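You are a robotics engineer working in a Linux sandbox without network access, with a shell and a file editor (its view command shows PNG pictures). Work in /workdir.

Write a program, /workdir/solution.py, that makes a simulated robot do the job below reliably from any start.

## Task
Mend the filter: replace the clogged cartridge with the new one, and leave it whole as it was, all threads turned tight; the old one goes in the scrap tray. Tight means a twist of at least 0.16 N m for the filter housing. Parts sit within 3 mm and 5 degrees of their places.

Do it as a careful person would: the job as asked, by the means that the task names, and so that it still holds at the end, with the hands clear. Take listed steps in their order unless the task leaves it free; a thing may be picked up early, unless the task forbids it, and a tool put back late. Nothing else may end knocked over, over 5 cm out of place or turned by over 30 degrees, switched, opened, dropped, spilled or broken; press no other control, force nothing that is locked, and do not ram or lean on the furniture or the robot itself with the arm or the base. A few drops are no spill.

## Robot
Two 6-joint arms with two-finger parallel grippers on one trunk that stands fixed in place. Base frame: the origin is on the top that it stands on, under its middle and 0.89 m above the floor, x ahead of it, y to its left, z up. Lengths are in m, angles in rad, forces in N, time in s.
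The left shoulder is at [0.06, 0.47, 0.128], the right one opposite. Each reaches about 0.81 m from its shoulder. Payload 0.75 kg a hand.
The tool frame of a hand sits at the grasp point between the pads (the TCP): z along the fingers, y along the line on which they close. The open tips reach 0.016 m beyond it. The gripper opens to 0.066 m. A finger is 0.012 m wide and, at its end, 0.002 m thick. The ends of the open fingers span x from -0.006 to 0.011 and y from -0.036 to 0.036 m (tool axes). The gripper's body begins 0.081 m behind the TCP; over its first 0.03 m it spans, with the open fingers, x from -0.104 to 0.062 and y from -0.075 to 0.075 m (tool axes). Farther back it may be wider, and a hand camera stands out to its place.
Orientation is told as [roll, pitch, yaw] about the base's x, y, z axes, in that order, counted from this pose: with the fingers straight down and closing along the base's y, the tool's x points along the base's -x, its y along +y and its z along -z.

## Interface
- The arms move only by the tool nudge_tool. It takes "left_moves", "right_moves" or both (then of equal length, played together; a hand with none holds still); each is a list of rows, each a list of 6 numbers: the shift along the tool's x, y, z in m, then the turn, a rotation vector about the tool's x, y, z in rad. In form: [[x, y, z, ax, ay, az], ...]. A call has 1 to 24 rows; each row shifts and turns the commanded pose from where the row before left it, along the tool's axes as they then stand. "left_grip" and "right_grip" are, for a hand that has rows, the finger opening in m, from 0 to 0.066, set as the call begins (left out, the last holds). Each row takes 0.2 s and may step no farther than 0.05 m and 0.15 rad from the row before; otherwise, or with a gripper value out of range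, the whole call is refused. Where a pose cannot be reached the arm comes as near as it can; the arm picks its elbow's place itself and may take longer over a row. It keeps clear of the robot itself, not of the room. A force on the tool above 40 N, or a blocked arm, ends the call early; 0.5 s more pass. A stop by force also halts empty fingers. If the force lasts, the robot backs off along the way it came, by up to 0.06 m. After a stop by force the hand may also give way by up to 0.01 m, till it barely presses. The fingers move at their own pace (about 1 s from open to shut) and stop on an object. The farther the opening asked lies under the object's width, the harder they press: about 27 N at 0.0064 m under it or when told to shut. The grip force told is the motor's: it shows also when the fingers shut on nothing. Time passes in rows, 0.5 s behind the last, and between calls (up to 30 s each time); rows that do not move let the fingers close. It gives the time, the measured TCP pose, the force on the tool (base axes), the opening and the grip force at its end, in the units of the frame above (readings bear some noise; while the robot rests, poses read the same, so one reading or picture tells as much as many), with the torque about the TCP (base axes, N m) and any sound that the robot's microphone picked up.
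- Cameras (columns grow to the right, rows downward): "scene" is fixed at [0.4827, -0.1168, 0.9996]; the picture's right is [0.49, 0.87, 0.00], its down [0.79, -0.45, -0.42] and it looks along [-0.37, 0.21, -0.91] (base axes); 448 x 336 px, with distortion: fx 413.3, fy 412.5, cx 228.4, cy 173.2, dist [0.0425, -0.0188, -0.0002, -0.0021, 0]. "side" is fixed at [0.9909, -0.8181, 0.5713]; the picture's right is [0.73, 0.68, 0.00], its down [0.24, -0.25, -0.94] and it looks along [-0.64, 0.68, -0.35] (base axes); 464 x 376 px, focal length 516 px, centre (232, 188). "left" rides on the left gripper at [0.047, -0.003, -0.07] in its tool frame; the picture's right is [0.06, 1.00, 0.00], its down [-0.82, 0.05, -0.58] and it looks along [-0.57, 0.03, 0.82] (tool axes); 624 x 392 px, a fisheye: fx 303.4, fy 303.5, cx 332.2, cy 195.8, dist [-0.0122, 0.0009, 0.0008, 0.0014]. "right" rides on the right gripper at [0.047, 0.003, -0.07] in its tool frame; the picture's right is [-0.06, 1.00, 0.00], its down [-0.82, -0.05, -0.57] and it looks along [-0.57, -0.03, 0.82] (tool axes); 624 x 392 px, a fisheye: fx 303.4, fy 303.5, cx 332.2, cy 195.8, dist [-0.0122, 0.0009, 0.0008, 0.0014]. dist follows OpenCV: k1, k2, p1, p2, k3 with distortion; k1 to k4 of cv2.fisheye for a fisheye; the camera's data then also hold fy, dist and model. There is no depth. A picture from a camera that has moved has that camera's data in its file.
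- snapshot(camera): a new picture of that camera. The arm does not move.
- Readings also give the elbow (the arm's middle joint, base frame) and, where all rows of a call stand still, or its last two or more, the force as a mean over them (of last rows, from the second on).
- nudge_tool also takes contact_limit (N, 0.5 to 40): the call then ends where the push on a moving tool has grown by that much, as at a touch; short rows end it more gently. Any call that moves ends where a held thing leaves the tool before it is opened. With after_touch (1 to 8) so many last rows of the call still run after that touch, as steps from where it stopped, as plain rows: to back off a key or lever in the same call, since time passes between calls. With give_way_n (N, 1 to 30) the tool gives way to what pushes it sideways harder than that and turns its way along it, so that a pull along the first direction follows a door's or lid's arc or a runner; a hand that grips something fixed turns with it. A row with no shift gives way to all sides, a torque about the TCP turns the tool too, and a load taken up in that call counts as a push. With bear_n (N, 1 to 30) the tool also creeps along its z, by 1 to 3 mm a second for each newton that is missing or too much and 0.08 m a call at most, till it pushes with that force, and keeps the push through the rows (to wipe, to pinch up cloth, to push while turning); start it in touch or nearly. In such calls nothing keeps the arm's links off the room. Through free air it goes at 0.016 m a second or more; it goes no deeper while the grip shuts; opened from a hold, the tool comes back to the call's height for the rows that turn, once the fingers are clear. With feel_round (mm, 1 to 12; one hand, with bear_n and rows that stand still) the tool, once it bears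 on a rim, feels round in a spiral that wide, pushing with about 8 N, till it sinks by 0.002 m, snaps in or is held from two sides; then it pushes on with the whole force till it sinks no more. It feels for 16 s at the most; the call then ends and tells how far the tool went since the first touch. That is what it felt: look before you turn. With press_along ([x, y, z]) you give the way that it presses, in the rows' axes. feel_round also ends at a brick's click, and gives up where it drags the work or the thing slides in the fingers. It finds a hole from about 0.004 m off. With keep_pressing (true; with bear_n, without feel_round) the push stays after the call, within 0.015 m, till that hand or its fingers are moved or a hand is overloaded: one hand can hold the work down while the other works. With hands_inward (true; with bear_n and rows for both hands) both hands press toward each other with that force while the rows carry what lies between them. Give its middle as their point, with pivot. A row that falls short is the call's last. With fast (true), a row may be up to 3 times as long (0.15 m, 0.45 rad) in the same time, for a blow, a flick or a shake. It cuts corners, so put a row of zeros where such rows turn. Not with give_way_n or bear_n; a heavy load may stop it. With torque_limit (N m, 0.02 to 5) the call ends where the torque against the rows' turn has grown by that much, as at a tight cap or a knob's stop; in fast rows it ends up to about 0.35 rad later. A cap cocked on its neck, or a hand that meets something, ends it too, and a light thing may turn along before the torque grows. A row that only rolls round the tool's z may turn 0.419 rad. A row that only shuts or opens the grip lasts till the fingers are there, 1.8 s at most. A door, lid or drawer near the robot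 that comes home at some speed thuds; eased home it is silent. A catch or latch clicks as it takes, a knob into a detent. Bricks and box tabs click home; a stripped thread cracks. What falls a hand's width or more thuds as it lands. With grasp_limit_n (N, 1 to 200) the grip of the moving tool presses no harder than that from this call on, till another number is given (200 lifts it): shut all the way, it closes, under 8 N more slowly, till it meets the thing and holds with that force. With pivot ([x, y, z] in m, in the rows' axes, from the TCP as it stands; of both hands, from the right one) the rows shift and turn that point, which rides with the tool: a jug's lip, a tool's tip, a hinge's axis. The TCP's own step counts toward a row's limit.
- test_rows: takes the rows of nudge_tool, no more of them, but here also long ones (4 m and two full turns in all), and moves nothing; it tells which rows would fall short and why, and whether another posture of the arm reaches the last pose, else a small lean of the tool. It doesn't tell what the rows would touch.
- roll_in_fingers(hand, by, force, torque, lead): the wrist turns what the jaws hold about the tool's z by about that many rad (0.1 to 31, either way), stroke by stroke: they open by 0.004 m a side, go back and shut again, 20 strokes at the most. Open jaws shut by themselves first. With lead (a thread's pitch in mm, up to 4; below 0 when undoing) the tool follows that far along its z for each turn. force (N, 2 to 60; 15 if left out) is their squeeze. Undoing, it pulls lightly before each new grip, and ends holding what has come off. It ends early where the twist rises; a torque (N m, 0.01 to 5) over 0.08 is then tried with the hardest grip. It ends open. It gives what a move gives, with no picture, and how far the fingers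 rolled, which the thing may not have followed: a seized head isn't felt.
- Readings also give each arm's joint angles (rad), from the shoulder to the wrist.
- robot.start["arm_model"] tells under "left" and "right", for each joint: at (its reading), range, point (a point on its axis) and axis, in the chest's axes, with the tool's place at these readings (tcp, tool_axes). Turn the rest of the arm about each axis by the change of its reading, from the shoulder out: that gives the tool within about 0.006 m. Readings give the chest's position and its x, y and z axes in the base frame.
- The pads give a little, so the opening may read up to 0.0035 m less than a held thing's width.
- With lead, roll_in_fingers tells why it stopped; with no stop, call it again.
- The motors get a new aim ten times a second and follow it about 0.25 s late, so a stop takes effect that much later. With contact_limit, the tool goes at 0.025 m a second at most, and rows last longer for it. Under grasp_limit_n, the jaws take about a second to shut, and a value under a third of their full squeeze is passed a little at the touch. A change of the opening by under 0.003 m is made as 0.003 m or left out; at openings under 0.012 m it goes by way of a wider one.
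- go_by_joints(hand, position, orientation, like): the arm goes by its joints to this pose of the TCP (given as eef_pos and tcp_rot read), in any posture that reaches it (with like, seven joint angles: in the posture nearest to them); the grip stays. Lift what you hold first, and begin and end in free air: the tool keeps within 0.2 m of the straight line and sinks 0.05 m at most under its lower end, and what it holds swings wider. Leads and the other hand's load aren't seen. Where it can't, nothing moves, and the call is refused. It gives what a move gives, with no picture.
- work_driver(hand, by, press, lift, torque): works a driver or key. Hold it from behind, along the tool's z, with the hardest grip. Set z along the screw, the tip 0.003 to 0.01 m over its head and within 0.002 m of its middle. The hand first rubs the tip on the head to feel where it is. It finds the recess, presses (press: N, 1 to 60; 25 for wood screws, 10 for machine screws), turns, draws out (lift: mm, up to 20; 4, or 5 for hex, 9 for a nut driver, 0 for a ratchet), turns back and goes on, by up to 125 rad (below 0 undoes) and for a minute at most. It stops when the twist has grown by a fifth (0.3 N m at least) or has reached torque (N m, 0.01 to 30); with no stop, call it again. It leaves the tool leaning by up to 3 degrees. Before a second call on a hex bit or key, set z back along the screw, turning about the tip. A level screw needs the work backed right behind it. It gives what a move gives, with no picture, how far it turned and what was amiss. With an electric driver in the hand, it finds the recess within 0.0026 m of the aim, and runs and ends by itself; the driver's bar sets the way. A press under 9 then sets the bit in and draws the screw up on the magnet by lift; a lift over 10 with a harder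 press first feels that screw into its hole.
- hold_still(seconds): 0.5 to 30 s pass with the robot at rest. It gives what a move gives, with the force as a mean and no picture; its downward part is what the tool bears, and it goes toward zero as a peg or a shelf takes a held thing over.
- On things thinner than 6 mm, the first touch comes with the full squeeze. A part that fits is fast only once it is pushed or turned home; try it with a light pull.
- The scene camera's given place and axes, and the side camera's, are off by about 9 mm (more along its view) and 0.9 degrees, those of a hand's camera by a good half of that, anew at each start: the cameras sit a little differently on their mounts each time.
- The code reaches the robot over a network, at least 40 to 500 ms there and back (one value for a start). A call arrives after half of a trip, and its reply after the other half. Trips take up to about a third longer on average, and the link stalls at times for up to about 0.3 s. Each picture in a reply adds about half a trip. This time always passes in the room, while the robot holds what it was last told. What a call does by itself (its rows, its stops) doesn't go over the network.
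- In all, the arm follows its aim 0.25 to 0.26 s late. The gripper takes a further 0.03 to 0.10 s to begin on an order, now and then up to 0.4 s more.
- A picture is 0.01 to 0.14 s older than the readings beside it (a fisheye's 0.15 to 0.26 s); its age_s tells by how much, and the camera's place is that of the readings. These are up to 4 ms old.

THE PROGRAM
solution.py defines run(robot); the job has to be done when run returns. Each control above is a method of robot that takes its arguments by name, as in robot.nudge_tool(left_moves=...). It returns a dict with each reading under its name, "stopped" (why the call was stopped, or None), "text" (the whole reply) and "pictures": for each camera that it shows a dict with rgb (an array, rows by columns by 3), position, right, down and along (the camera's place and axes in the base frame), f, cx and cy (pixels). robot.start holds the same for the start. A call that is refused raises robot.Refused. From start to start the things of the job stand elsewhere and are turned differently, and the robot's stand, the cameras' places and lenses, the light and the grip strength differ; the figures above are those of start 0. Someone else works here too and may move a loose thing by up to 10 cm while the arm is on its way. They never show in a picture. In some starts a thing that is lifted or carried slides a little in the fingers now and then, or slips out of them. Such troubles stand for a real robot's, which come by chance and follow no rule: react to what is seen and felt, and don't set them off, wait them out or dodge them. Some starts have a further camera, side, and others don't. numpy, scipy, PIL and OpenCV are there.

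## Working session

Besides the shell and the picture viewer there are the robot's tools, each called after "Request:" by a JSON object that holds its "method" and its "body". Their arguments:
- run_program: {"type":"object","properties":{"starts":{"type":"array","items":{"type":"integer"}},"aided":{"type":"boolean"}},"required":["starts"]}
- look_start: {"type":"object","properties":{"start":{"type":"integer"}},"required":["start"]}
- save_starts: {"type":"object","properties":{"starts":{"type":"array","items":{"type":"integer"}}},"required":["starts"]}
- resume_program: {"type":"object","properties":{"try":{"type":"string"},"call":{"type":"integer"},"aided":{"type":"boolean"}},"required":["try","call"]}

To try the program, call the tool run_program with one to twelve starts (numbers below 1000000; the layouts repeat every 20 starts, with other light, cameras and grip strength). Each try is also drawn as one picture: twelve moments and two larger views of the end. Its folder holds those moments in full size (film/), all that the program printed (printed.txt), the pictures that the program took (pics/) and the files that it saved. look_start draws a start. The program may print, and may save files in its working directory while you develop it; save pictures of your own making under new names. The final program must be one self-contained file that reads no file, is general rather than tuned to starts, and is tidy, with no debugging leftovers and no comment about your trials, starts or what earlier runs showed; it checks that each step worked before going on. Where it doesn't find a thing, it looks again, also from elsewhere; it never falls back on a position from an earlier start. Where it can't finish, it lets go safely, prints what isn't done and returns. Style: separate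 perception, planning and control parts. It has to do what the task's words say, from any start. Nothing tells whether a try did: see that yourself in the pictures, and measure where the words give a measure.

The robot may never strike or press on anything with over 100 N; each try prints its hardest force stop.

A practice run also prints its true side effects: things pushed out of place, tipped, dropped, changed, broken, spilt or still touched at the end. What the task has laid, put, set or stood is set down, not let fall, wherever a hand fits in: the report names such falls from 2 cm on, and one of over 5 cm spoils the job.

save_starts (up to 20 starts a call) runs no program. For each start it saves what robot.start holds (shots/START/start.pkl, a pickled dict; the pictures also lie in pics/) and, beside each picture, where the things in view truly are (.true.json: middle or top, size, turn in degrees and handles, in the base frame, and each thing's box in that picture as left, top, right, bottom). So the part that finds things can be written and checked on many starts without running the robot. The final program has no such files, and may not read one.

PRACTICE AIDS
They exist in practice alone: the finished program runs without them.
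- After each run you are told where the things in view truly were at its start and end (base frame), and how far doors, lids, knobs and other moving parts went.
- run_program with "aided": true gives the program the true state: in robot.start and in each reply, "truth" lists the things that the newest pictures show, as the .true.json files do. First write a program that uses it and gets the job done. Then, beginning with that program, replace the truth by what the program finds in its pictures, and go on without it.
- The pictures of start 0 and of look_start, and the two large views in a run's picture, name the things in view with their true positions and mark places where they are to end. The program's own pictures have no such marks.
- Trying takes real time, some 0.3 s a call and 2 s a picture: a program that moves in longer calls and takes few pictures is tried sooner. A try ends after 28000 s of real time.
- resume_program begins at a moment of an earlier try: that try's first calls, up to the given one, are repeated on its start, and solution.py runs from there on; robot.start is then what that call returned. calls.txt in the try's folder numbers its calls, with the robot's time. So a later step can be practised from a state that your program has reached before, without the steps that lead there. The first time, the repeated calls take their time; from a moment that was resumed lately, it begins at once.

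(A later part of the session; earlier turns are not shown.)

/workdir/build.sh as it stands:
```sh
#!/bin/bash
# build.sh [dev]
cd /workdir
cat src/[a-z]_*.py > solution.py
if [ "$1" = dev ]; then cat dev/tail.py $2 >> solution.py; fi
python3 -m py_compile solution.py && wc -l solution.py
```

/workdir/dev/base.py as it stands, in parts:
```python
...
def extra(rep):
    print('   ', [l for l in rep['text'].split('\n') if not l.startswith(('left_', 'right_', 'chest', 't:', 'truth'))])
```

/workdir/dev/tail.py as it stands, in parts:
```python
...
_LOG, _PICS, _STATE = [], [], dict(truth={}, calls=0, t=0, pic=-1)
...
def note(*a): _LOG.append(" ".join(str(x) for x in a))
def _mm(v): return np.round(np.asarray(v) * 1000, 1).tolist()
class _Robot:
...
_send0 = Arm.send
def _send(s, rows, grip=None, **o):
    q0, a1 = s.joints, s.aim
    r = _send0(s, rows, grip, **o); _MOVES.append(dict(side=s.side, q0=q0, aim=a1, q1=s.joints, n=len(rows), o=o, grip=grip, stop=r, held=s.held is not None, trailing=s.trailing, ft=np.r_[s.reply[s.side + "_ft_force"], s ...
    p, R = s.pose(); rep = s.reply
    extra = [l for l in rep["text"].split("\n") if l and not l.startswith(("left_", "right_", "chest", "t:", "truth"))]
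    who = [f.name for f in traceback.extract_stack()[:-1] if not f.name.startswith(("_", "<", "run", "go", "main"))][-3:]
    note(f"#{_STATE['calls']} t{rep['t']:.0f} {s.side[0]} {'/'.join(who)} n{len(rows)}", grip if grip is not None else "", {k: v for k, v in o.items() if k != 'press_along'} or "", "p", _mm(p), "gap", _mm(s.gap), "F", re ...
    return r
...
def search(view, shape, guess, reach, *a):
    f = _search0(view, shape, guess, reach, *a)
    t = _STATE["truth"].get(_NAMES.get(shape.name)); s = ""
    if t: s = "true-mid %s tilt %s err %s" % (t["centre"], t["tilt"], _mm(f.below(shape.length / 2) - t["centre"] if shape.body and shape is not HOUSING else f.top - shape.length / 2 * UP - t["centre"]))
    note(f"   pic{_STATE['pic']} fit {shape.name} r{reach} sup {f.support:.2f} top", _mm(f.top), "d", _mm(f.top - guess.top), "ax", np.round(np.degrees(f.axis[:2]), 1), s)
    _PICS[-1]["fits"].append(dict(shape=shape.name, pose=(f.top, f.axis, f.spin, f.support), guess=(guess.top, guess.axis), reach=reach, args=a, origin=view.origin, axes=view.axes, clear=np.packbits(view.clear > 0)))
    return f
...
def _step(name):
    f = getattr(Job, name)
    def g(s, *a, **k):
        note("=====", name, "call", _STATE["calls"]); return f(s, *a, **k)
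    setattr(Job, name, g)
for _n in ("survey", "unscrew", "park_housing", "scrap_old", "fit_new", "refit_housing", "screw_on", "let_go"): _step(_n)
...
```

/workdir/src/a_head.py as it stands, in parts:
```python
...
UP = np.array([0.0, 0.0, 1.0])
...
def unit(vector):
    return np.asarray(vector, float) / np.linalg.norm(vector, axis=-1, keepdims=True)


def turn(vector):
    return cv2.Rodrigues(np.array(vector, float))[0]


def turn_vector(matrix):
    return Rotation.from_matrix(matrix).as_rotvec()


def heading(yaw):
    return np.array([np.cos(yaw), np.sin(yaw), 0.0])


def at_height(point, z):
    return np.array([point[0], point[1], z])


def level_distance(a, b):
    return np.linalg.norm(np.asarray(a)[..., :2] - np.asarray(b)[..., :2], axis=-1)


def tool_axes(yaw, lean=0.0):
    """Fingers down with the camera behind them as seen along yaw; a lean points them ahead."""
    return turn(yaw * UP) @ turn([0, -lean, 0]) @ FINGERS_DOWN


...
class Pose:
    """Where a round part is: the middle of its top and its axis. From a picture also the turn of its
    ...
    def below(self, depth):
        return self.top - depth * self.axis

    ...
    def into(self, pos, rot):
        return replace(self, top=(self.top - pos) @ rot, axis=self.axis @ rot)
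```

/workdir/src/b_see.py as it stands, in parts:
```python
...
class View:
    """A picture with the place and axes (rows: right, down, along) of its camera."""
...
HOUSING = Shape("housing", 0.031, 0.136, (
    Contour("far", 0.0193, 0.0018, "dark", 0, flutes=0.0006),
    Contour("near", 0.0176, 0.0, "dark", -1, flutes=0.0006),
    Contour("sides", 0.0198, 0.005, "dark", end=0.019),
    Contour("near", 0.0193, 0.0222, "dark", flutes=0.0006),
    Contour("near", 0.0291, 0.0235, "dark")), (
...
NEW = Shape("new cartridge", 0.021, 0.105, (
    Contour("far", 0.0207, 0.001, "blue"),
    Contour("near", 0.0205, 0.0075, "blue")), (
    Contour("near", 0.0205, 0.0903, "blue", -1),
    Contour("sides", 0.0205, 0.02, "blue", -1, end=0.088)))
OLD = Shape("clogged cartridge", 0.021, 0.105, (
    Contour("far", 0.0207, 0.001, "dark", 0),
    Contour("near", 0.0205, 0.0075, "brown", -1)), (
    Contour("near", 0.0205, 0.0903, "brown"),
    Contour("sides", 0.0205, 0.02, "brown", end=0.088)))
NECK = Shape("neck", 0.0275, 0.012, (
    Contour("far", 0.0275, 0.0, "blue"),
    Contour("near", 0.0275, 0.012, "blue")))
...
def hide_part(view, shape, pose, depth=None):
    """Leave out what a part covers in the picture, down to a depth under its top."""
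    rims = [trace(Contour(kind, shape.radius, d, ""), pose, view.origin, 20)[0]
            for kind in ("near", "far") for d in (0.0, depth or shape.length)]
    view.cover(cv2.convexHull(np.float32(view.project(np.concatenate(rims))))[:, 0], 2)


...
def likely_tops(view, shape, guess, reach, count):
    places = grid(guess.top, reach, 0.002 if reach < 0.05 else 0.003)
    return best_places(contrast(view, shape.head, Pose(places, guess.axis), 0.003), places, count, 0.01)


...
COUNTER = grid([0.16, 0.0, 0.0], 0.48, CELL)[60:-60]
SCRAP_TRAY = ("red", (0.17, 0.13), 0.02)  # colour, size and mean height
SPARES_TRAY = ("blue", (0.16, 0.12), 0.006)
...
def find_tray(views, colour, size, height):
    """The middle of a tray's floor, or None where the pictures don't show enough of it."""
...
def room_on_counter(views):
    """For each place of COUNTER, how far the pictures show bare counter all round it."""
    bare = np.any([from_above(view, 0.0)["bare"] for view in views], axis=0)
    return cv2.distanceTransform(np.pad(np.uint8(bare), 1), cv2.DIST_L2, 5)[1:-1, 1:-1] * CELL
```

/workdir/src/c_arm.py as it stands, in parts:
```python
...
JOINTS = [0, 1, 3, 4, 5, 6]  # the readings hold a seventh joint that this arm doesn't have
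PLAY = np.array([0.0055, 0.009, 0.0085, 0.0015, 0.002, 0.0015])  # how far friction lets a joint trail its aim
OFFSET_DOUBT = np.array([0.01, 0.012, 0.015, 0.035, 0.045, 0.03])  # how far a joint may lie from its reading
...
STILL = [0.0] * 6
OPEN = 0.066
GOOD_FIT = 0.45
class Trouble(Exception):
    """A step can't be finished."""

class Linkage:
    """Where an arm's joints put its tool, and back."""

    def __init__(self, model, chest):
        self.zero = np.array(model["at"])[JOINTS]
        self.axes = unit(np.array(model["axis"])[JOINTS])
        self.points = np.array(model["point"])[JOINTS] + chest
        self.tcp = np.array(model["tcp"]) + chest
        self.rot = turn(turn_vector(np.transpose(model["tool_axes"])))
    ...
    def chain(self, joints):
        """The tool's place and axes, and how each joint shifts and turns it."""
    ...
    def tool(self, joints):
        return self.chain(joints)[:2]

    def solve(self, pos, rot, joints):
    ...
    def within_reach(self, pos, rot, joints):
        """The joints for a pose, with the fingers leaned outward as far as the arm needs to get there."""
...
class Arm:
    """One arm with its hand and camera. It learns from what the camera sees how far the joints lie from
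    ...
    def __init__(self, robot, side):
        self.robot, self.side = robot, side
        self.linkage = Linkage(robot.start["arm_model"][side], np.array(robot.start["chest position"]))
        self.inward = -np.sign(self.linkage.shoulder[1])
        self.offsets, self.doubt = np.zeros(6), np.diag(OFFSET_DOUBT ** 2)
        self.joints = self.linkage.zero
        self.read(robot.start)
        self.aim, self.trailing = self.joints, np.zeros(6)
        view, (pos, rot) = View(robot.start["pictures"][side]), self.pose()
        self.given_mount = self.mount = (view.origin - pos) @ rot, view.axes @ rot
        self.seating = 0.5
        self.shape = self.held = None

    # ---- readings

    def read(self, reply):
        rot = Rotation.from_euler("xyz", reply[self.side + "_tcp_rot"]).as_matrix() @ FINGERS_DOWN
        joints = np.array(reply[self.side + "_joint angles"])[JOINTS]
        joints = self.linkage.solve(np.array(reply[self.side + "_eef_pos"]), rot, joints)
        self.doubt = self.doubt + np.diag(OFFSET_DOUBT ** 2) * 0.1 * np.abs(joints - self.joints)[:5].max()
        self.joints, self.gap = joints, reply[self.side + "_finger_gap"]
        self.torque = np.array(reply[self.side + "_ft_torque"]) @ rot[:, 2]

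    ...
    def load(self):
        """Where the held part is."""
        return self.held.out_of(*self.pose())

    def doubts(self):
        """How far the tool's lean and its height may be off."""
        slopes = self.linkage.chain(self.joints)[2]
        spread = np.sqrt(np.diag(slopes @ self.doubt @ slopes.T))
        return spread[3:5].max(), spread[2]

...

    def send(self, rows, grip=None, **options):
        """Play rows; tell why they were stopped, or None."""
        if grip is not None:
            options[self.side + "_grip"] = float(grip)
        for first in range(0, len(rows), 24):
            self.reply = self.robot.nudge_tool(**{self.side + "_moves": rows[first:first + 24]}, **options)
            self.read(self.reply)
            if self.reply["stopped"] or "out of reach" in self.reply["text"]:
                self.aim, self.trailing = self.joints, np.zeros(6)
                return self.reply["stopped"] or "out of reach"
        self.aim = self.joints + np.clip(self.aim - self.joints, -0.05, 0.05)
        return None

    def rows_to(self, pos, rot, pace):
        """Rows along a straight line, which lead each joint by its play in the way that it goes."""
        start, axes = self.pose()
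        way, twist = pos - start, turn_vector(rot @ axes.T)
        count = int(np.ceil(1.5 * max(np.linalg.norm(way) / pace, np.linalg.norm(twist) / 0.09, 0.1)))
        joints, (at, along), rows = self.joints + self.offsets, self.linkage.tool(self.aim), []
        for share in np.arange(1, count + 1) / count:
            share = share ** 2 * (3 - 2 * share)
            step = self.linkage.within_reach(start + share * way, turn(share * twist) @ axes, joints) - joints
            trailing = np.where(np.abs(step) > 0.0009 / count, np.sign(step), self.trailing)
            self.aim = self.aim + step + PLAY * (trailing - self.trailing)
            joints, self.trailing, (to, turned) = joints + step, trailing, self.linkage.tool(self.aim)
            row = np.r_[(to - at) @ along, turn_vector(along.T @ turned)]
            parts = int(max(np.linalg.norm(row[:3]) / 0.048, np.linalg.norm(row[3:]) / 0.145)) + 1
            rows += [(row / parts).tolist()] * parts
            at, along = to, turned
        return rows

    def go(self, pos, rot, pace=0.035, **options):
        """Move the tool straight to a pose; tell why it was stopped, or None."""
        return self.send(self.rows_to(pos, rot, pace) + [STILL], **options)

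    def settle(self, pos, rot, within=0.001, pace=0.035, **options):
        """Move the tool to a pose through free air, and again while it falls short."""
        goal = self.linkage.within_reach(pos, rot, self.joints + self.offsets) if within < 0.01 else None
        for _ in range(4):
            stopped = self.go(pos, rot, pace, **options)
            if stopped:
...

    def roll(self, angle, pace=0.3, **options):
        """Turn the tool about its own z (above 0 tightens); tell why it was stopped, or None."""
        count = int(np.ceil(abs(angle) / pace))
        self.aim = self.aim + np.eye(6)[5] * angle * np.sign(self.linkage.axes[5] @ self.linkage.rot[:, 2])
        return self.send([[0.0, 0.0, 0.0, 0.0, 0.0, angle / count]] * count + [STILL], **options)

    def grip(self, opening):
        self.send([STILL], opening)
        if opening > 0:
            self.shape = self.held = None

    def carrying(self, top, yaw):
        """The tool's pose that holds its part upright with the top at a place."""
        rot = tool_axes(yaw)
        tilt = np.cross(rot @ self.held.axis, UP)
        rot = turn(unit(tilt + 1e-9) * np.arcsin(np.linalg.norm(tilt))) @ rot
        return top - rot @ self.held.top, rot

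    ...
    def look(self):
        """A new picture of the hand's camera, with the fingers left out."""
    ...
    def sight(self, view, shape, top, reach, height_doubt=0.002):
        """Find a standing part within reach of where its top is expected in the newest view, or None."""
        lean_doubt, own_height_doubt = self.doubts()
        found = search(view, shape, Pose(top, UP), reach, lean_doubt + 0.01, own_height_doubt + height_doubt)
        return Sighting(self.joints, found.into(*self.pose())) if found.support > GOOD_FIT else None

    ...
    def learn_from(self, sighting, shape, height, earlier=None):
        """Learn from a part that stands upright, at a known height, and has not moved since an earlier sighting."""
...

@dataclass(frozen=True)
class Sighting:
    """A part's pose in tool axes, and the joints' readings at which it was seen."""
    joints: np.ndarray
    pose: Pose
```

```bash
cd /workdir && python3 - <<'E'
s=open('src/c_arm.py').read()
s=s.replace('''PLAY = np.array([0.0055, 0.009, 0.0085, 0.0015, 0.002, 0.0015])  # how''','''SHOULDER, WRIST = 1, [3, 4]
PLAY = np.array([0.005, 0.009, 0.007, 0.0015, 0.0025, 0.004])  # how''')
s=s.replace('''class Linkage:''','''class Slipped(Trouble):
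    """The held part has left the fingers."""


@dataclass(frozen=True)
class Sighting:
    """A part's pose in tool axes, and the joints' readings at which it was seen."""
    joints: np.ndarray
    pose: Pose


class Linkage:''')
s=s[:s.rindex('\n\n@dataclass(frozen=True)\nclass Sighting')]
s=s.replace("self.aim, self.trailing = self.joints, np.zeros(6)\n        view,","self.aim, self.lags = self.joints, np.array([-PLAY, PLAY])\n        view,")
a=s.index('    def send('); b=s.index('    def roll(')
s=s[:a]+'''    def send(self, rows, grip=None, **options):
        """Play rows; tell why they were stopped, or None."""
        if grip is not None:
            options[self.side + "_grip"] = float(grip)
        for first in range(0, len(rows), 24):
            self.reply = self.robot.nudge_tool(**{self.side + "_moves": rows[first:first + 24]}, **options)
            self.read(self.reply)
            stopped = self.reply["stopped"] or ("out of reach" if "out of reach" in self.reply["text"] else None)
            if stopped:
                self.aim = self.joints
            if self.held and grip is None and (self.gap < 0.03 or "left the tool" in str(stopped)):
                raise Slipped(f"the {self.shape.name} has slipped out of the fingers")
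            if stopped:
                return stopped
        return None

    def follow(self, path, free=True, **options):
        """Take the joints' readings along a path, each joint led by the lag that it has in the way it goes.
        In free air the lags are learnt, and a stop is a trouble; else tell why it was stopped, or None."""
        start, lag, ways, rows = self.joints, self.aim - self.joints, np.zeros(6, int), []
        at, along = self.linkage.tool(self.aim)
        for before, joints in zip([start] + path, path):
            ways = np.where(np.abs(joints - before) > 0.0008 / len(path), np.int32(np.sign(joints - before)), ways)
            self.aim = joints + np.choose(ways + 1, [self.lags[0], lag, self.lags[1]])
            to, turned = self.linkage.tool(self.aim)
            row = np.r_[(to - at) @ along, turn_vector(along.T @ turned)]
            parts = int(max(np.linalg.norm(row[:3]) / 0.048, np.linalg.norm(row[3:]) / 0.145)) + 1
            rows += [(row / parts).tolist()] * parts
            at, along = to, turned
        stopped = self.send(rows + [STILL] * 2, **options)
        if free and stopped:
            raise Trouble(f"the {self.side} arm was stopped: {stopped}")
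        if free:
            self.learn_lags(ways, np.abs(self.joints - start)[:5].max())
        return stopped

    def learn_lags(self, ways, travel):
        for joint in np.flatnonzero(ways):
            way, lags = int(ways[joint] > 0), self.lags[:, joint]
            miss = self.aim[joint] - self.joints[joint] - lags[way]
            lags[way] += 0.8 * miss
            width = (lags[way] - lags[1 - way] - miss * min(0.8, travel / 0.3)) * ways[joint]
            lags[1 - way] = lags[way] - ways[joint] * np.clip(width, PLAY[joint], 3 * PLAY[joint])

    def go(self, pos, rot, pace=0.035, **options):
        """Move the tool straight to a pose."""
        start, axes = self.pose()
        way, twist, path = pos - start, turn_vector(rot @ axes.T), [self.joints + self.offsets]
        count = int(np.ceil(1.5 * max(np.linalg.norm(way) / pace, np.linalg.norm(twist) / 0.09))) + 2
        for share in np.arange(1, count + 1) / count:
            share = share ** 2 * (3 - 2 * share)
            path.append(self.linkage.within_reach(start + share * way, turn(share * twist) @ axes, path[-1]))
        return self.follow([joints - self.offsets for joints in path[1:]], **options)

    def settle(self, pos, rot, within, pace=0.035):
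        """Move the tool to a pose through free air, and again while it falls short."""
        for _ in range(3):
            self.go(pos, rot, pace)
            if np.linalg.norm(self.pose()[0] - pos) < within:
                return

    def swing(self, joints, angles, **options):
        """Turn some joints a little, while friction holds the others."""
        step = np.zeros(6)
        step[joints] = angles
        count = int(np.abs(step).max() / 0.01) + 2
        return self.follow([self.joints + step * (i + 1) / count for i in range(count)], **options)

    def slopes(self, point):
        """How each joint shifts a point that rides with the tool."""
        pos, _, slopes = self.linkage.chain(self.joints + self.offsets)
        return slopes[:3] + np.cross(slopes[3:].T, point - pos).T

    def landing(self, point, height):
        """Where a point that rides with the tool comes to a height if only the shoulder turns."""
        arc = self.slopes(point)[:, SHOULDER]
        return point + arc * (height - point[2]) / arc[2]

    def trim(self, point, target, within):
        """Bring a point that rides with the tool over a target, with the wrist, which has the least play."""
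        for _ in range(4):
            miss = (target - point())[:2]
            if np.linalg.norm(miss) < within:
                return
            self.swing(WRIST, np.clip(np.linalg.solve(self.slopes(point())[:2, WRIST], miss), -0.03, 0.03))

    def dip(self, point, height):
        """Lower a point that rides with the tool to a height or onto what is there, with the shoulder alone."""
        self.swing(SHOULDER, (height - point[2]) / self.slopes(point)[2, SHOULDER], free=False)

'''+s[b:]
s=s.replace('''    def doubts(self):''','''    def foot(self):
        """Where the held part's lower end is."""
        return self.load().below(self.shape.length)

    def doubts(self):''')
s=s.replace('''        return self.send([[0.0, 0.0, 0.0, 0.0, 0.0, angle / count]] * count + [STILL], **options)''','''        return self.send([[0.0, 0.0, 0.0, 0.0, 0.0, angle / count]] * count + [STILL] * 2, **options)''')
s=s.replace('''        self.send([STILL], opening)
        if opening > 0:
            self.shape = self.held = None
''','''        self.shape = self.held = None
        self.send([STILL], opening)
''')
s=s.replace("if self.held and grip is None and (","if self.held and (")
open('src/c_arm.py','w').write(s)
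E
cat > src/d_job.py <<'E'


# ================================================================ planning

PLATE_HEIGHT = 0.025
RIM_HEIGHT = 0.037
TRAY_FLOOR = 0.004
THREAD_RISE = 0.009
SPOUT_HEIGHT = 0.196
TRAVEL_HEIGHT = 0.25
STROKE = 2.1
TIGHT = 0.3


class Part:
    """What is known of a standing part: its pose, whether it surely stands upright with its top at that
    height, and an arm's last sighting of it there."""

    def __init__(self, shape, top):
        self.shape = shape
        self.move_to(top)

    def move_to(self, top, sure=True):
        self.top, self.axis, self.sure, self.sightings = np.array(top), UP, sure, {}


class Job:
    def __init__(self, robot):
        self.robot = robot
        self.arms = [Arm(robot, side) for side in ("left", "right")]

    # ---- finding things

    def observe(self, arm, part, reach, view=None):
        """Look for a part near where it was; tell whether it was found."""
        height, earlier = part.top[2] if part.sure else None, part.sightings.get(arm.side)
        guess = arm.place(earlier, height).top if earlier else part.top
        sighting = arm.sight(view or arm.look(), part.shape, guess, reach, 0.002 if part.sure else 0.01)
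        if sighting:
            if part.sure:
                arm.learn_from(sighting, part.shape, height, earlier)
            pose = arm.place(sighting, height)
            part.top, part.axis, part.sightings = pose.top, UP if part.sure else pose.axis, {arm.side: sighting}
        return bool(sighting)

    def travel(self, arm, pos, rot):
        """Go to a pose over the tops of all things."""
        start, axes = arm.pose()
        if level_distance(start, pos) > 0.03 and start[2] < TRAVEL_HEIGHT - 0.02:
            arm.go(at_height(start, TRAVEL_HEIGHT), axes)
        arm.go(pos, rot)

    def rest(self, arm):
        self.travel(arm, np.array([0.3, -0.42 * arm.inward, 0.33]), tool_axes(0))

    def seat_camera(self, arm, place):
        """Show the hand's camera its fingertips against the counter, from more sides if need be."""
        for back, yaw in ((0.04, 1.9), (0.04, 1.3), (0.12, 2.1), (0.12, 1.5), (0.04, 0.7), (0.12, 0.9)):
            if arm.seating >= 0.8:
                return
            over = place - back * heading(arm.linkage.bearing(place))
            self.travel(arm, at_height(over, TRAVEL_HEIGHT), tool_axes(yaw * arm.inward))
            arm.look()

    def spot(self, arm, part, yaw):
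        """Find a part from above; where it isn't where it was, look all round that place."""
        around = part.top
        for ahead, aside in ((-0.035, 0), (-0.11, 0), (0.04, 0), (-0.05, 0.08), (-0.05, -0.08)):
            over = around + ahead * heading(yaw) + aside * heading(yaw + np.pi / 2)
            self.travel(arm, at_height(over, TRAVEL_HEIGHT), tool_axes(yaw))
            view = arm.look()
            if self.observe(arm, part, 0.04, view) or self.observe(arm, part, 0.14, view):
                return
        raise Trouble(f"the {part.shape.name} can't be found")

    # ---- handling things

    def centre(self, arm, part, rot):
        """Bring the open fingers round the top of a part."""
        if np.linalg.norm(arm.pose()[0] - part.top) > 0.0025 or np.linalg.norm(arm.pose()[1] - rot) > 0.02:
            arm.settle(part.top, rot, 0.0025, 0.02)
        arm.trim(lambda: arm.pose()[0], part.top, 0.001)

    def straddle(self, arm, part, yaw, lean):
        """Go down on a part, looking on the way; tell whether it is between the fingers."""
        arm.go(part.top - 0.04 * tool_axes(yaw, 0.4)[:, 2], tool_axes(yaw, lean))
        if not self.observe(arm, part, 0.025):
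            return False
        for _ in range(3):
            self.centre(arm, part, tool_axes(yaw, lean))
            if not self.observe(arm, part, 0.015):
                return False
            if level_distance(arm.pose()[0], part.top) < 0.0015 and abs(arm.pose()[0][2] - part.top[2]) < 0.003:
                break
        return True

    def reach_for(self, arm, part, yaw, lean):
        for _ in range(3):
            if level_distance(arm.pose()[0], part.top) > 0.03:
                self.spot(arm, part, yaw)
            if self.straddle(arm, part, yaw, lean):
                return
            arm.go(at_height(arm.pose()[0], TRAVEL_HEIGHT), arm.pose()[1])
            self.spot(arm, part, yaw)
        raise Trouble(f"the {part.shape.name} is lost from view as the hand comes near")

    def take(self, arm, part):
        """Shut the fingers on the part between them."""
        held = Pose(part.top, part.axis).into(*arm.pose())
        arm.grip(0)
        if not 0.034 < arm.gap < 0.045:
            raise Slipped(f"the fingers have missed the {part.shape.name}")
        arm.shape, arm.held = part.shape, Pose(held.top * [1, 0, 1], unit(held.axis * [1, 0, 1]))

    def check_load(self, arm):
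        """See how the held part sits in the fingers, and return the view past it."""
        view = arm.look()
        found = search(view, arm.shape, arm.load(), 0.008, 0.03, 0.004)
        if found.support > GOOD_FIT:
            arm.held = found.into(*arm.pose())
        hide_part(view, arm.shape, arm.load())
        return view

    def carry(self, arm, place, within=0.02, pace=0.035):
        """Hold the part upright with its lower end at a place."""
        arm.settle(*arm.carrying(place + arm.shape.length * UP, arm.linkage.bearing(place)), within, pace)

    def release(self, arm):
        arm.grip(OPEN)
        pos, rot = arm.pose()
        arm.go(pos + 0.04 * UP, rot, 0.02)

    def set_down(self, arm, part, place):
        """Stand the held part on a place, and draw the hand back."""
        self.carry(arm, at_height(place, arm.foot()[2]))
        self.carry(arm, place + 0.04 * UP)
        self.check_load(arm)
        self.carry(arm, place + 0.012 * UP, 0.004, 0.015)
        top = at_height(arm.foot(), place[2] + part.shape.length)
        arm.go(*arm.carrying(top - 0.005 * UP, arm.linkage.bearing(top)), 0.005, free=False)
        if arm.foot()[2] > place[2] + 0.008:
            raise Trouble(f"the {part.shape.name} doesn't come to stand")
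        part.move_to(at_height(arm.foot(), top[2]))
        self.release(arm)
        if not self.observe(arm, part, 0.02):
            raise Trouble(f"the {part.shape.name} isn't standing where it was put")

    def transfer(self, arm, part, yaw, lean, deliver):
        """Take a part and deliver it; where it slips out of the fingers, find it and take it again."""
        for _ in range(5):
            self.reach_for(arm, part, yaw(), lean)
            try:
                self.take(arm, part)
                return deliver()
            except Slipped:
                part.move_to(at_height(arm.pose()[0], part.top[2]), sure=False)
                self.release(arm)
        raise Trouble(f"the {part.shape.name} keeps slipping out of the fingers")

    def needed_lean(self, arm, pos):
        bearing = arm.linkage.bearing(pos)
        joints = arm.linkage.within_reach(pos, tool_axes(bearing), arm.joints)
        return np.arcsin(arm.linkage.tool(joints)[1][:, 2] @ heading(bearing))

    # ---- the steps

    def survey(self):
        for arm in self.arms:
            self.rest(arm)
        self.scene = View(self.robot.snapshot(camera="scene")["pictures"]["scene"])
        self.scrap_tray = find_tray([self.scene], *SCRAP_TRAY)
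        spares = find_tray([self.scene], *SPARES_TRAY)
        if self.scrap_tray is None or spares is None:
            raise Trouble("the trays can't be found")
        self.main, self.helper = self.arms if self.scrap_tray[1] > spares[1] else self.arms[::-1]
        knob = Pose(np.array([0.2, 0.0, PLATE_HEIGHT + HOUSING.length]), UP)
        self.housing = Part(HOUSING, likely_tops(self.scene, HOUSING, knob, 0.18, 1)[0])
        self.new = Part(NEW, at_height(spares, TRAY_FLOOR + NEW.length))

    def stroke_yaws(self):
        middle = self.main.inward * STROKE / 2
        return middle - STROKE / 2, middle + STROKE / 2

    def stroke(self, yaw, angle, **options):
        """Grip the knob at a yaw, turn it, go back with open fingers and look; tell whether it came to a stop."""
        arm, housing = self.main, self.housing
        self.centre(arm, housing, tool_axes(yaw))
        self.take(arm, housing)
        before = arm.pose()[1]
        stopped = arm.roll(angle, **options)
        turned = turn_vector(before.T @ arm.pose()[1])[2]
        arm.grip(0.06)
        arm.roll(-turned, 0.4)
        housing.move_to(housing.top, sure=False)
        if not self.observe(arm, housing, 0.015):
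            self.release(arm)
            self.reach_for(arm, housing, yaw, 0)
        return stopped

    def rise(self):
        """How far the housing's top lies over where it was when tight."""
        return self.housing.top[2] - self.main.place(self.tight).top[2]

    def unscrew(self):
        arm, housing, yaw = self.main, self.housing, self.stroke_yaws()[0]
        self.seat_camera(arm, housing.top)
        self.spot(arm, housing, arm.linkage.bearing(housing.top))
        self.reach_for(arm, housing, yaw, 0)
        self.tight, risen = housing.sightings[arm.side], 0
        for _ in range(20):
            self.stroke(yaw, -STROKE)
            risen += self.rise() > THREAD_RISE - 0.0015
            if risen > 2:
                housing.move_to(at_height(housing.top, PLATE_HEIGHT + HOUSING.length + THREAD_RISE))
                return self.release(arm)
        raise Trouble("the housing doesn't come loose")

    def parking_place(self):
        arm = self.main
        room = room_on_counter([self.scene])
        away = level_distance(COUNTER, self.housing.top)
        span = level_distance(COUNTER, arm.linkage.shoulder)
        usable = ((away > 0.125) & (level_distance(COUNTER, np.zeros(3)) > 0.15) & (span > 0.17) & (span < 0.48)
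                  & (COUNTER[..., 0] > 0.05) & (COUNTER[..., 0] < 0.34))
        score = np.where(usable, np.minimum(room, 0.07) - 0.03 * away, -1)
        best = np.unravel_index(np.argmax(score), score.shape)
        if score[best] < 0.03:
            raise Trouble("there is no room to stand the housing")
        return COUNTER[best]

    def housing_lean(self):
        return max(0.2, self.needed_lean(self.main, self.neck.top + (OLD.length + HOUSING.length + 0.01) * UP))

    def park_housing(self):
        arm, housing, place = self.main, self.housing, self.parking_place()
        self.neck = Part(NECK, at_height(housing.top, RIM_HEIGHT))

        def deliver():
            for height in (0.07, 0.11, PLATE_HEIGHT + OLD.length + 0.02):
                self.carry(arm, at_height(housing.top, height), pace=0.02)
            self.set_down(arm, housing, place)
        self.transfer(arm, housing, lambda: arm.linkage.bearing(housing.top), self.housing_lean(), deliver)

    def scrap_old(self):
        arm, old = self.main, Part(OLD, at_height(self.neck.top, PLATE_HEIGHT + OLD.length))

        def deliver():
            self.neck.move_to(at_height(old.top, RIM_HEIGHT))
            self.carry(arm, at_height(old.top, RIM_HEIGHT + 0.02), pace=0.01)
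            self.carry(arm, at_height(old.top, HOUSING.length + 0.02))
            self.set_down(arm, old, at_height(self.scrap_tray, TRAY_FLOOR))
        lean = max(0.1, self.needed_lean(arm, old.top + 0.04 * UP))
        self.transfer(arm, old, lambda: arm.linkage.bearing(old.top), lean, deliver)
        self.rest(arm)

    def insert_new(self):
        arm, neck = self.helper, self.neck
        arm.go(arm.pose()[0] + (SPOUT_HEIGHT + 0.02) * UP, arm.pose()[1])
        self.carry(arm, at_height(neck.top, SPOUT_HEIGHT + 0.025))
        self.carry(arm, neck.top + 0.07 * UP)
        if not self.observe(arm, neck, 0.04, self.check_load(arm)):
            raise Trouble("the neck can't be found")
        for _ in range(4):
            self.carry(arm, neck.top + 0.012 * UP, 0.004, 0.02)
            for _ in range(3):
                self.observe(arm, neck, 0.015, self.check_load(arm))
                if level_distance(arm.landing(arm.foot(), RIM_HEIGHT - 0.002), neck.top) < 0.0006:
                    break
                arm.trim(lambda: arm.landing(arm.foot(), RIM_HEIGHT - 0.002), neck.top, 0.0004)
            arm.dip(arm.foot(), RIM_HEIGHT - 0.008)
            top = at_height(neck.top, PLATE_HEIGHT + NEW.length)
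            arm.go(*arm.carrying(top - 0.006 * UP, arm.linkage.bearing(top)), 0.004, free=False)
            if arm.foot()[2] < RIM_HEIGHT - 0.006:
                self.new.move_to(top)
                return self.release(arm)
        raise Trouble("the new cartridge doesn't go into the neck")

    def fit_new(self):
        arm, new = self.helper, self.new
        self.seat_camera(arm, new.top)
        lean = max(0.1, self.needed_lean(arm, self.neck.top + (NEW.length + 0.02) * UP))
        self.transfer(arm, new, lambda: 0.0, lean, self.insert_new)
        self.observe(arm, new, 0.02)
        self.rest(arm)

    def refit_housing(self):
        arm, housing, neck = self.main, self.housing, self.neck
        yaw = arm.linkage.bearing(self.new.top)
        self.spot(arm, self.new, yaw)
        arm.go(self.new.top + 0.04 * UP - 0.03 * heading(yaw), tool_axes(yaw, self.housing_lean()))
        view = arm.look()
        self.observe(arm, self.new, 0.02, view)
        neck.move_to(at_height(self.new.top, RIM_HEIGHT))
        hide_part(view, NEW, Pose(self.new.top, UP), NEW.length - 0.012)
        self.observe(arm, neck, 0.004, view)

        def deliver():
            high = PLATE_HEIGHT + NEW.length + 0.02
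            self.carry(arm, at_height(housing.top, high), pace=0.02)
            self.check_load(arm)
            if arm.side in neck.sightings:
                neck.top = arm.place(neck.sightings[arm.side], RIM_HEIGHT).top
            for height in (high, high - 0.012, 0.11, 0.075, RIM_HEIGHT + 0.012):
                self.carry(arm, at_height(neck.top, height), 0.004, 0.02)
                arm.trim(arm.foot, neck.top, 0.002)
            self.check_load(arm)
            arm.trim(lambda: arm.landing(arm.foot(), RIM_HEIGHT), neck.top, 0.0005)
            arm.dip(arm.foot(), RIM_HEIGHT - 0.01)
            housing.move_to(at_height(neck.top, arm.load().top[2]), sure=False)
            self.release(arm)
        self.transfer(arm, housing, lambda: arm.linkage.bearing(housing.top), self.housing_lean(), deliver)

    def screw_on(self):
        arm, housing, yaw = self.main, self.housing, self.stroke_yaws()[1]
        self.reach_for(arm, housing, yaw, 0)
        if self.rise() > THREAD_RISE + 0.002:
            raise Trouble("the housing doesn't seat on the neck")
        for _ in range(16):
            stopped = self.stroke(yaw, STROKE, pace=0.15, torque_limit=TIGHT)
            if stopped and self.rise() < 0.002:
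                self.release(arm)
                return self.rest(arm)
        raise Trouble("the housing doesn't come tight")

    def let_go(self):
        for arm in self.arms:
            arm.grip(OPEN)


def run(robot):
    job = Job(robot)
    steps = [(job.survey, "find the filter and the trays"),
             (job.unscrew, "unscrew the housing"),
             (job.park_housing, "take the housing off"),
             (job.scrap_old, "put the clogged cartridge in the scrap tray"),
             (job.fit_new, "fit the new cartridge"),
             (job.refit_housing, "put the housing back"),
             (job.screw_on, "turn the housing tight")]
    for done, (step, _) in enumerate(steps):
        try:
            step()
        except (Trouble, robot.Refused) as trouble:
            job.let_go()
            print(f"Stopped: {trouble}. Not done: {'; '.join(name for _, name in steps[done:])}.")
            return
    print("The filter has its new cartridge and is tight; the old one is in the scrap tray.")
E
python3 - <<'E'
s=open('/workdir/dev/tail.py').read()
s=s.replace("trailing=s.trailing,","lags=s.lags.copy(),")
s=s.replace('''    r = _send0(s, rows, grip, **o); _MOVES''','''    try: r = _send0(s, rows, grip, **o)
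    except Slipped as e: note(f"#{_STATE['calls']} t{_STATE['t']} SLIP", e, _mm(s.pose()[0]), s.reply["text"].replace("\\n", " | ")[:0], s.reply["stopped"], [l for l in s.reply["text"].split("\\n") if "sound" in l]); raise
    _MOVES''')
s=s.replace('''("_", "<", "run", "go", "main")''','''("_", "<", "run", "main", "follow", "swing", "settle")''')
s=s.replace('''"p", _mm(p), "gap", _mm(s.gap), "F", rep[s.side + "_ft_force"], "Tz %.2f" % s.torque, ("STOP " + r) if r else "", extra[1:] if (o or r) and extra[1:] else "")''','''"p", _mm(p), *(("foot", _mm(s.foot())) if s.held else ("gap", _mm(s.gap))), "Fz", rep[s.side + "_ft_force"][2], "Tz %.2f" % s.torque, ("STOP " + r[:110]) if r else "", [l[:150] for l in extra if l != r and not l.startswith("stopped")][1:] or "")''')
s=s.replace('def g(s, *a, **k):','def _g(s, *a, **k):').replace('setattr(Job, name, g)','setattr(Job, name, _g)')
s=s.replace('"true-mid %s tilt %s err %s"','"T %s tilt %s yaw %s err %s"').replace('(t["centre"], t["tilt"], _mm','(t["centre"], t["tilt"], t["yaw"], _mm')
open('/workdir/dev/tail.py','w').write(s)
E
./build.sh dev
```

```text
1093 solution.py
```

Request:
{"method": "run_program", "body": {"starts": [0,8,1,19], "aided": true}}

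```text
start 0: the program ran to its end; ended at 590 s after 295 calls; force stops 0; side effects: none; picture: runs/017_start0/film.png
truly, at the start (base frame, m): water filter base middle [0.204, 0.009, 0.098], turned 99.0 degrees; new cartridge middle [0.124, 0.279, 0.057], turned 98.0 degrees; filter housing middle [0.212, -0.037, 0.093], turned 99.0 degrees; scrap top [0.075, -0.234, 0.004], turned 81.0 degrees; scrap tray middle [0.075, -0.234, 0.015], turned 81.0 degrees; blue saucer tray middle [0.086, 0.273, 0.006], turned 98.0 degrees
truly, at the end (base frame, m): water filter base middle [0.204, 0.009, 0.098], turned 99.0 degrees; new cartridge middle [0.211, -0.037, 0.078], turned 24.0 degrees; filter housing middle [0.212, -0.037, 0.093], turned -158.0 degrees; clogged cartridge middle [0.082, -0.23, 0.057], turned 113.0 degrees; scrap top [0.075, -0.234, 0.004], turned 81.0 degrees; blue saucer tray middle [0.086, 0.273, 0.006], turned 98.0 degrees; scrap tray middle [0.075, -0.234, 0.015], turned 81.0 degrees
The filter has its new cartridge and is tight; the old one is in the scrap tray.
calls 295 pics 61 t 589.6

start 8: the program ran to its end; ended at 450 s after 220 calls; force stops 0; side effects: none; picture: runs/017_start8/film.png
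truly, at the start (base frame, m): water filter base middle [0.262, -0.024, 0.098], turned -82.0 degrees; new cartridge middle [0.155, -0.275, 0.057], turned -120.0 degrees; filter housing middle [0.255, 0.022, 0.093], turned -82.0 degrees; scrap top [0.171, 0.239, 0.004], turned -92.0 degrees; water filter leaflet middle [0.492, -0.077, 0.133], turned -88.0 degrees; blue saucer tray middle [0.188, -0.294, 0.006], turned -120.0 degrees; scrap tray middle [0.171, 0.239, 0.015], turned -92.0 degrees
truly, at the end (base frame, m): water filter base middle [0.262, -0.024, 0.098], turned -82.0 degrees; new cartridge middle [0.255, 0.022, 0.078], turned -51.0 degrees; filter housing middle [0.255, 0.022, 0.102], turned 35.0 degrees; clogged cartridge middle [0.175, 0.247, 0.057], turned -77.0 degrees; scrap top [0.172, 0.239, 0.004], turned -92.0 degrees; water filter leaflet middle [0.492, -0.077, 0.133], turned -88.0 degrees; scrap tray middle [0.172, 0.239, 0.015], turned -92.0 degrees; blue saucer tray middle [0.188, -0.294, 0.006], turned -120.0 degrees
Stopped: the housing is lost from view as the hand comes near. Not done: turn the housing tight.
calls 220 pics 50 t 449.9

start 1: the program ran to its end; ended at 406 s after 244 calls; force stops 0; side effects: none; picture: runs/017_start1/film.png
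truly, at the start (base frame, m): water filter base middle [0.148, -0.011, 0.098], turned -77.0 degrees; new cartridge middle [0.042, -0.251, 0.057], turned -97.0 degrees; filter housing middle [0.138, 0.034, 0.093], turned -77.0 degrees; scrap top [0.121, 0.268, 0.004], turned -68.0 degrees; water filter leaflet middle [0.368, -0.096, 0.133], turned -93.0 degrees; scrap tray middle [0.121, 0.268, 0.015], turned -68.0 degrees; blue saucer tray middle [0.079, -0.255, 0.006], turned -97.0 degrees
truly, at the end (base frame, m): water filter base middle [0.148, -0.011, 0.098], turned -77.0 degrees; new cartridge middle [0.138, 0.034, 0.078], turned -17.0 degrees; filter housing middle [0.138, 0.034, 0.102], turned 44.0 degrees; clogged cartridge middle [0.131, 0.259, 0.057], turned -65.0 degrees; scrap top [0.121, 0.268, 0.004], turned -68.0 degrees; water filter leaflet middle [0.368, -0.096, 0.133], turned -93.0 degrees; scrap tray middle [0.121, 0.268, 0.015], turned -68.0 degrees; blue saucer tray middle [0.079, -0.255, 0.006], turned -97.0 degrees
Stopped: the housing is lost from view as the hand comes near. Not done: turn the housing tight.
calls 244 pics 55 t 406.4

start 19: the program ran to its end; ended at 449 s after 254 calls; force stops 0; side effects: none; picture: runs/017_start19/film.png
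truly, at the start (base frame, m): water filter base middle [0.218, 0.016, 0.098], turned -93.0 degrees; new cartridge middle [0.116, -0.263, 0.057], turned -108.0 degrees; filter housing middle [0.221, 0.062, 0.093], turned -93.0 degrees; scrap top [0.072, 0.267, 0.004], turned -98.0 degrees; water filter leaflet middle [0.465, -0.047, 0.133], turned -94.0 degrees; scrap tray middle [0.072, 0.267, 0.015], turned -98.0 degrees; blue saucer tray middle [0.152, -0.275, 0.006], turned -108.0 degrees
truly, at the end (base frame, m): water filter base middle [0.218, 0.016, 0.098], turned -94.0 degrees; new cartridge middle [0.221, 0.063, 0.078], turned -32.0 degrees; filter housing middle [0.221, 0.062, 0.093], turned 32.0 degrees; clogged cartridge middle [0.06, 0.251, 0.057], turned -115.0 degrees; scrap top [0.072, 0.267, 0.004], turned -98.0 degrees; blue saucer tray middle [0.152, -0.275, 0.006], turned -108.0 degrees; scrap tray middle [0.072, 0.267, 0.015], turned -98.0 degrees
The filter has its new cartridge and is tight; the old one is in the scrap tray.
calls 254 pics 52 t 449.1
```

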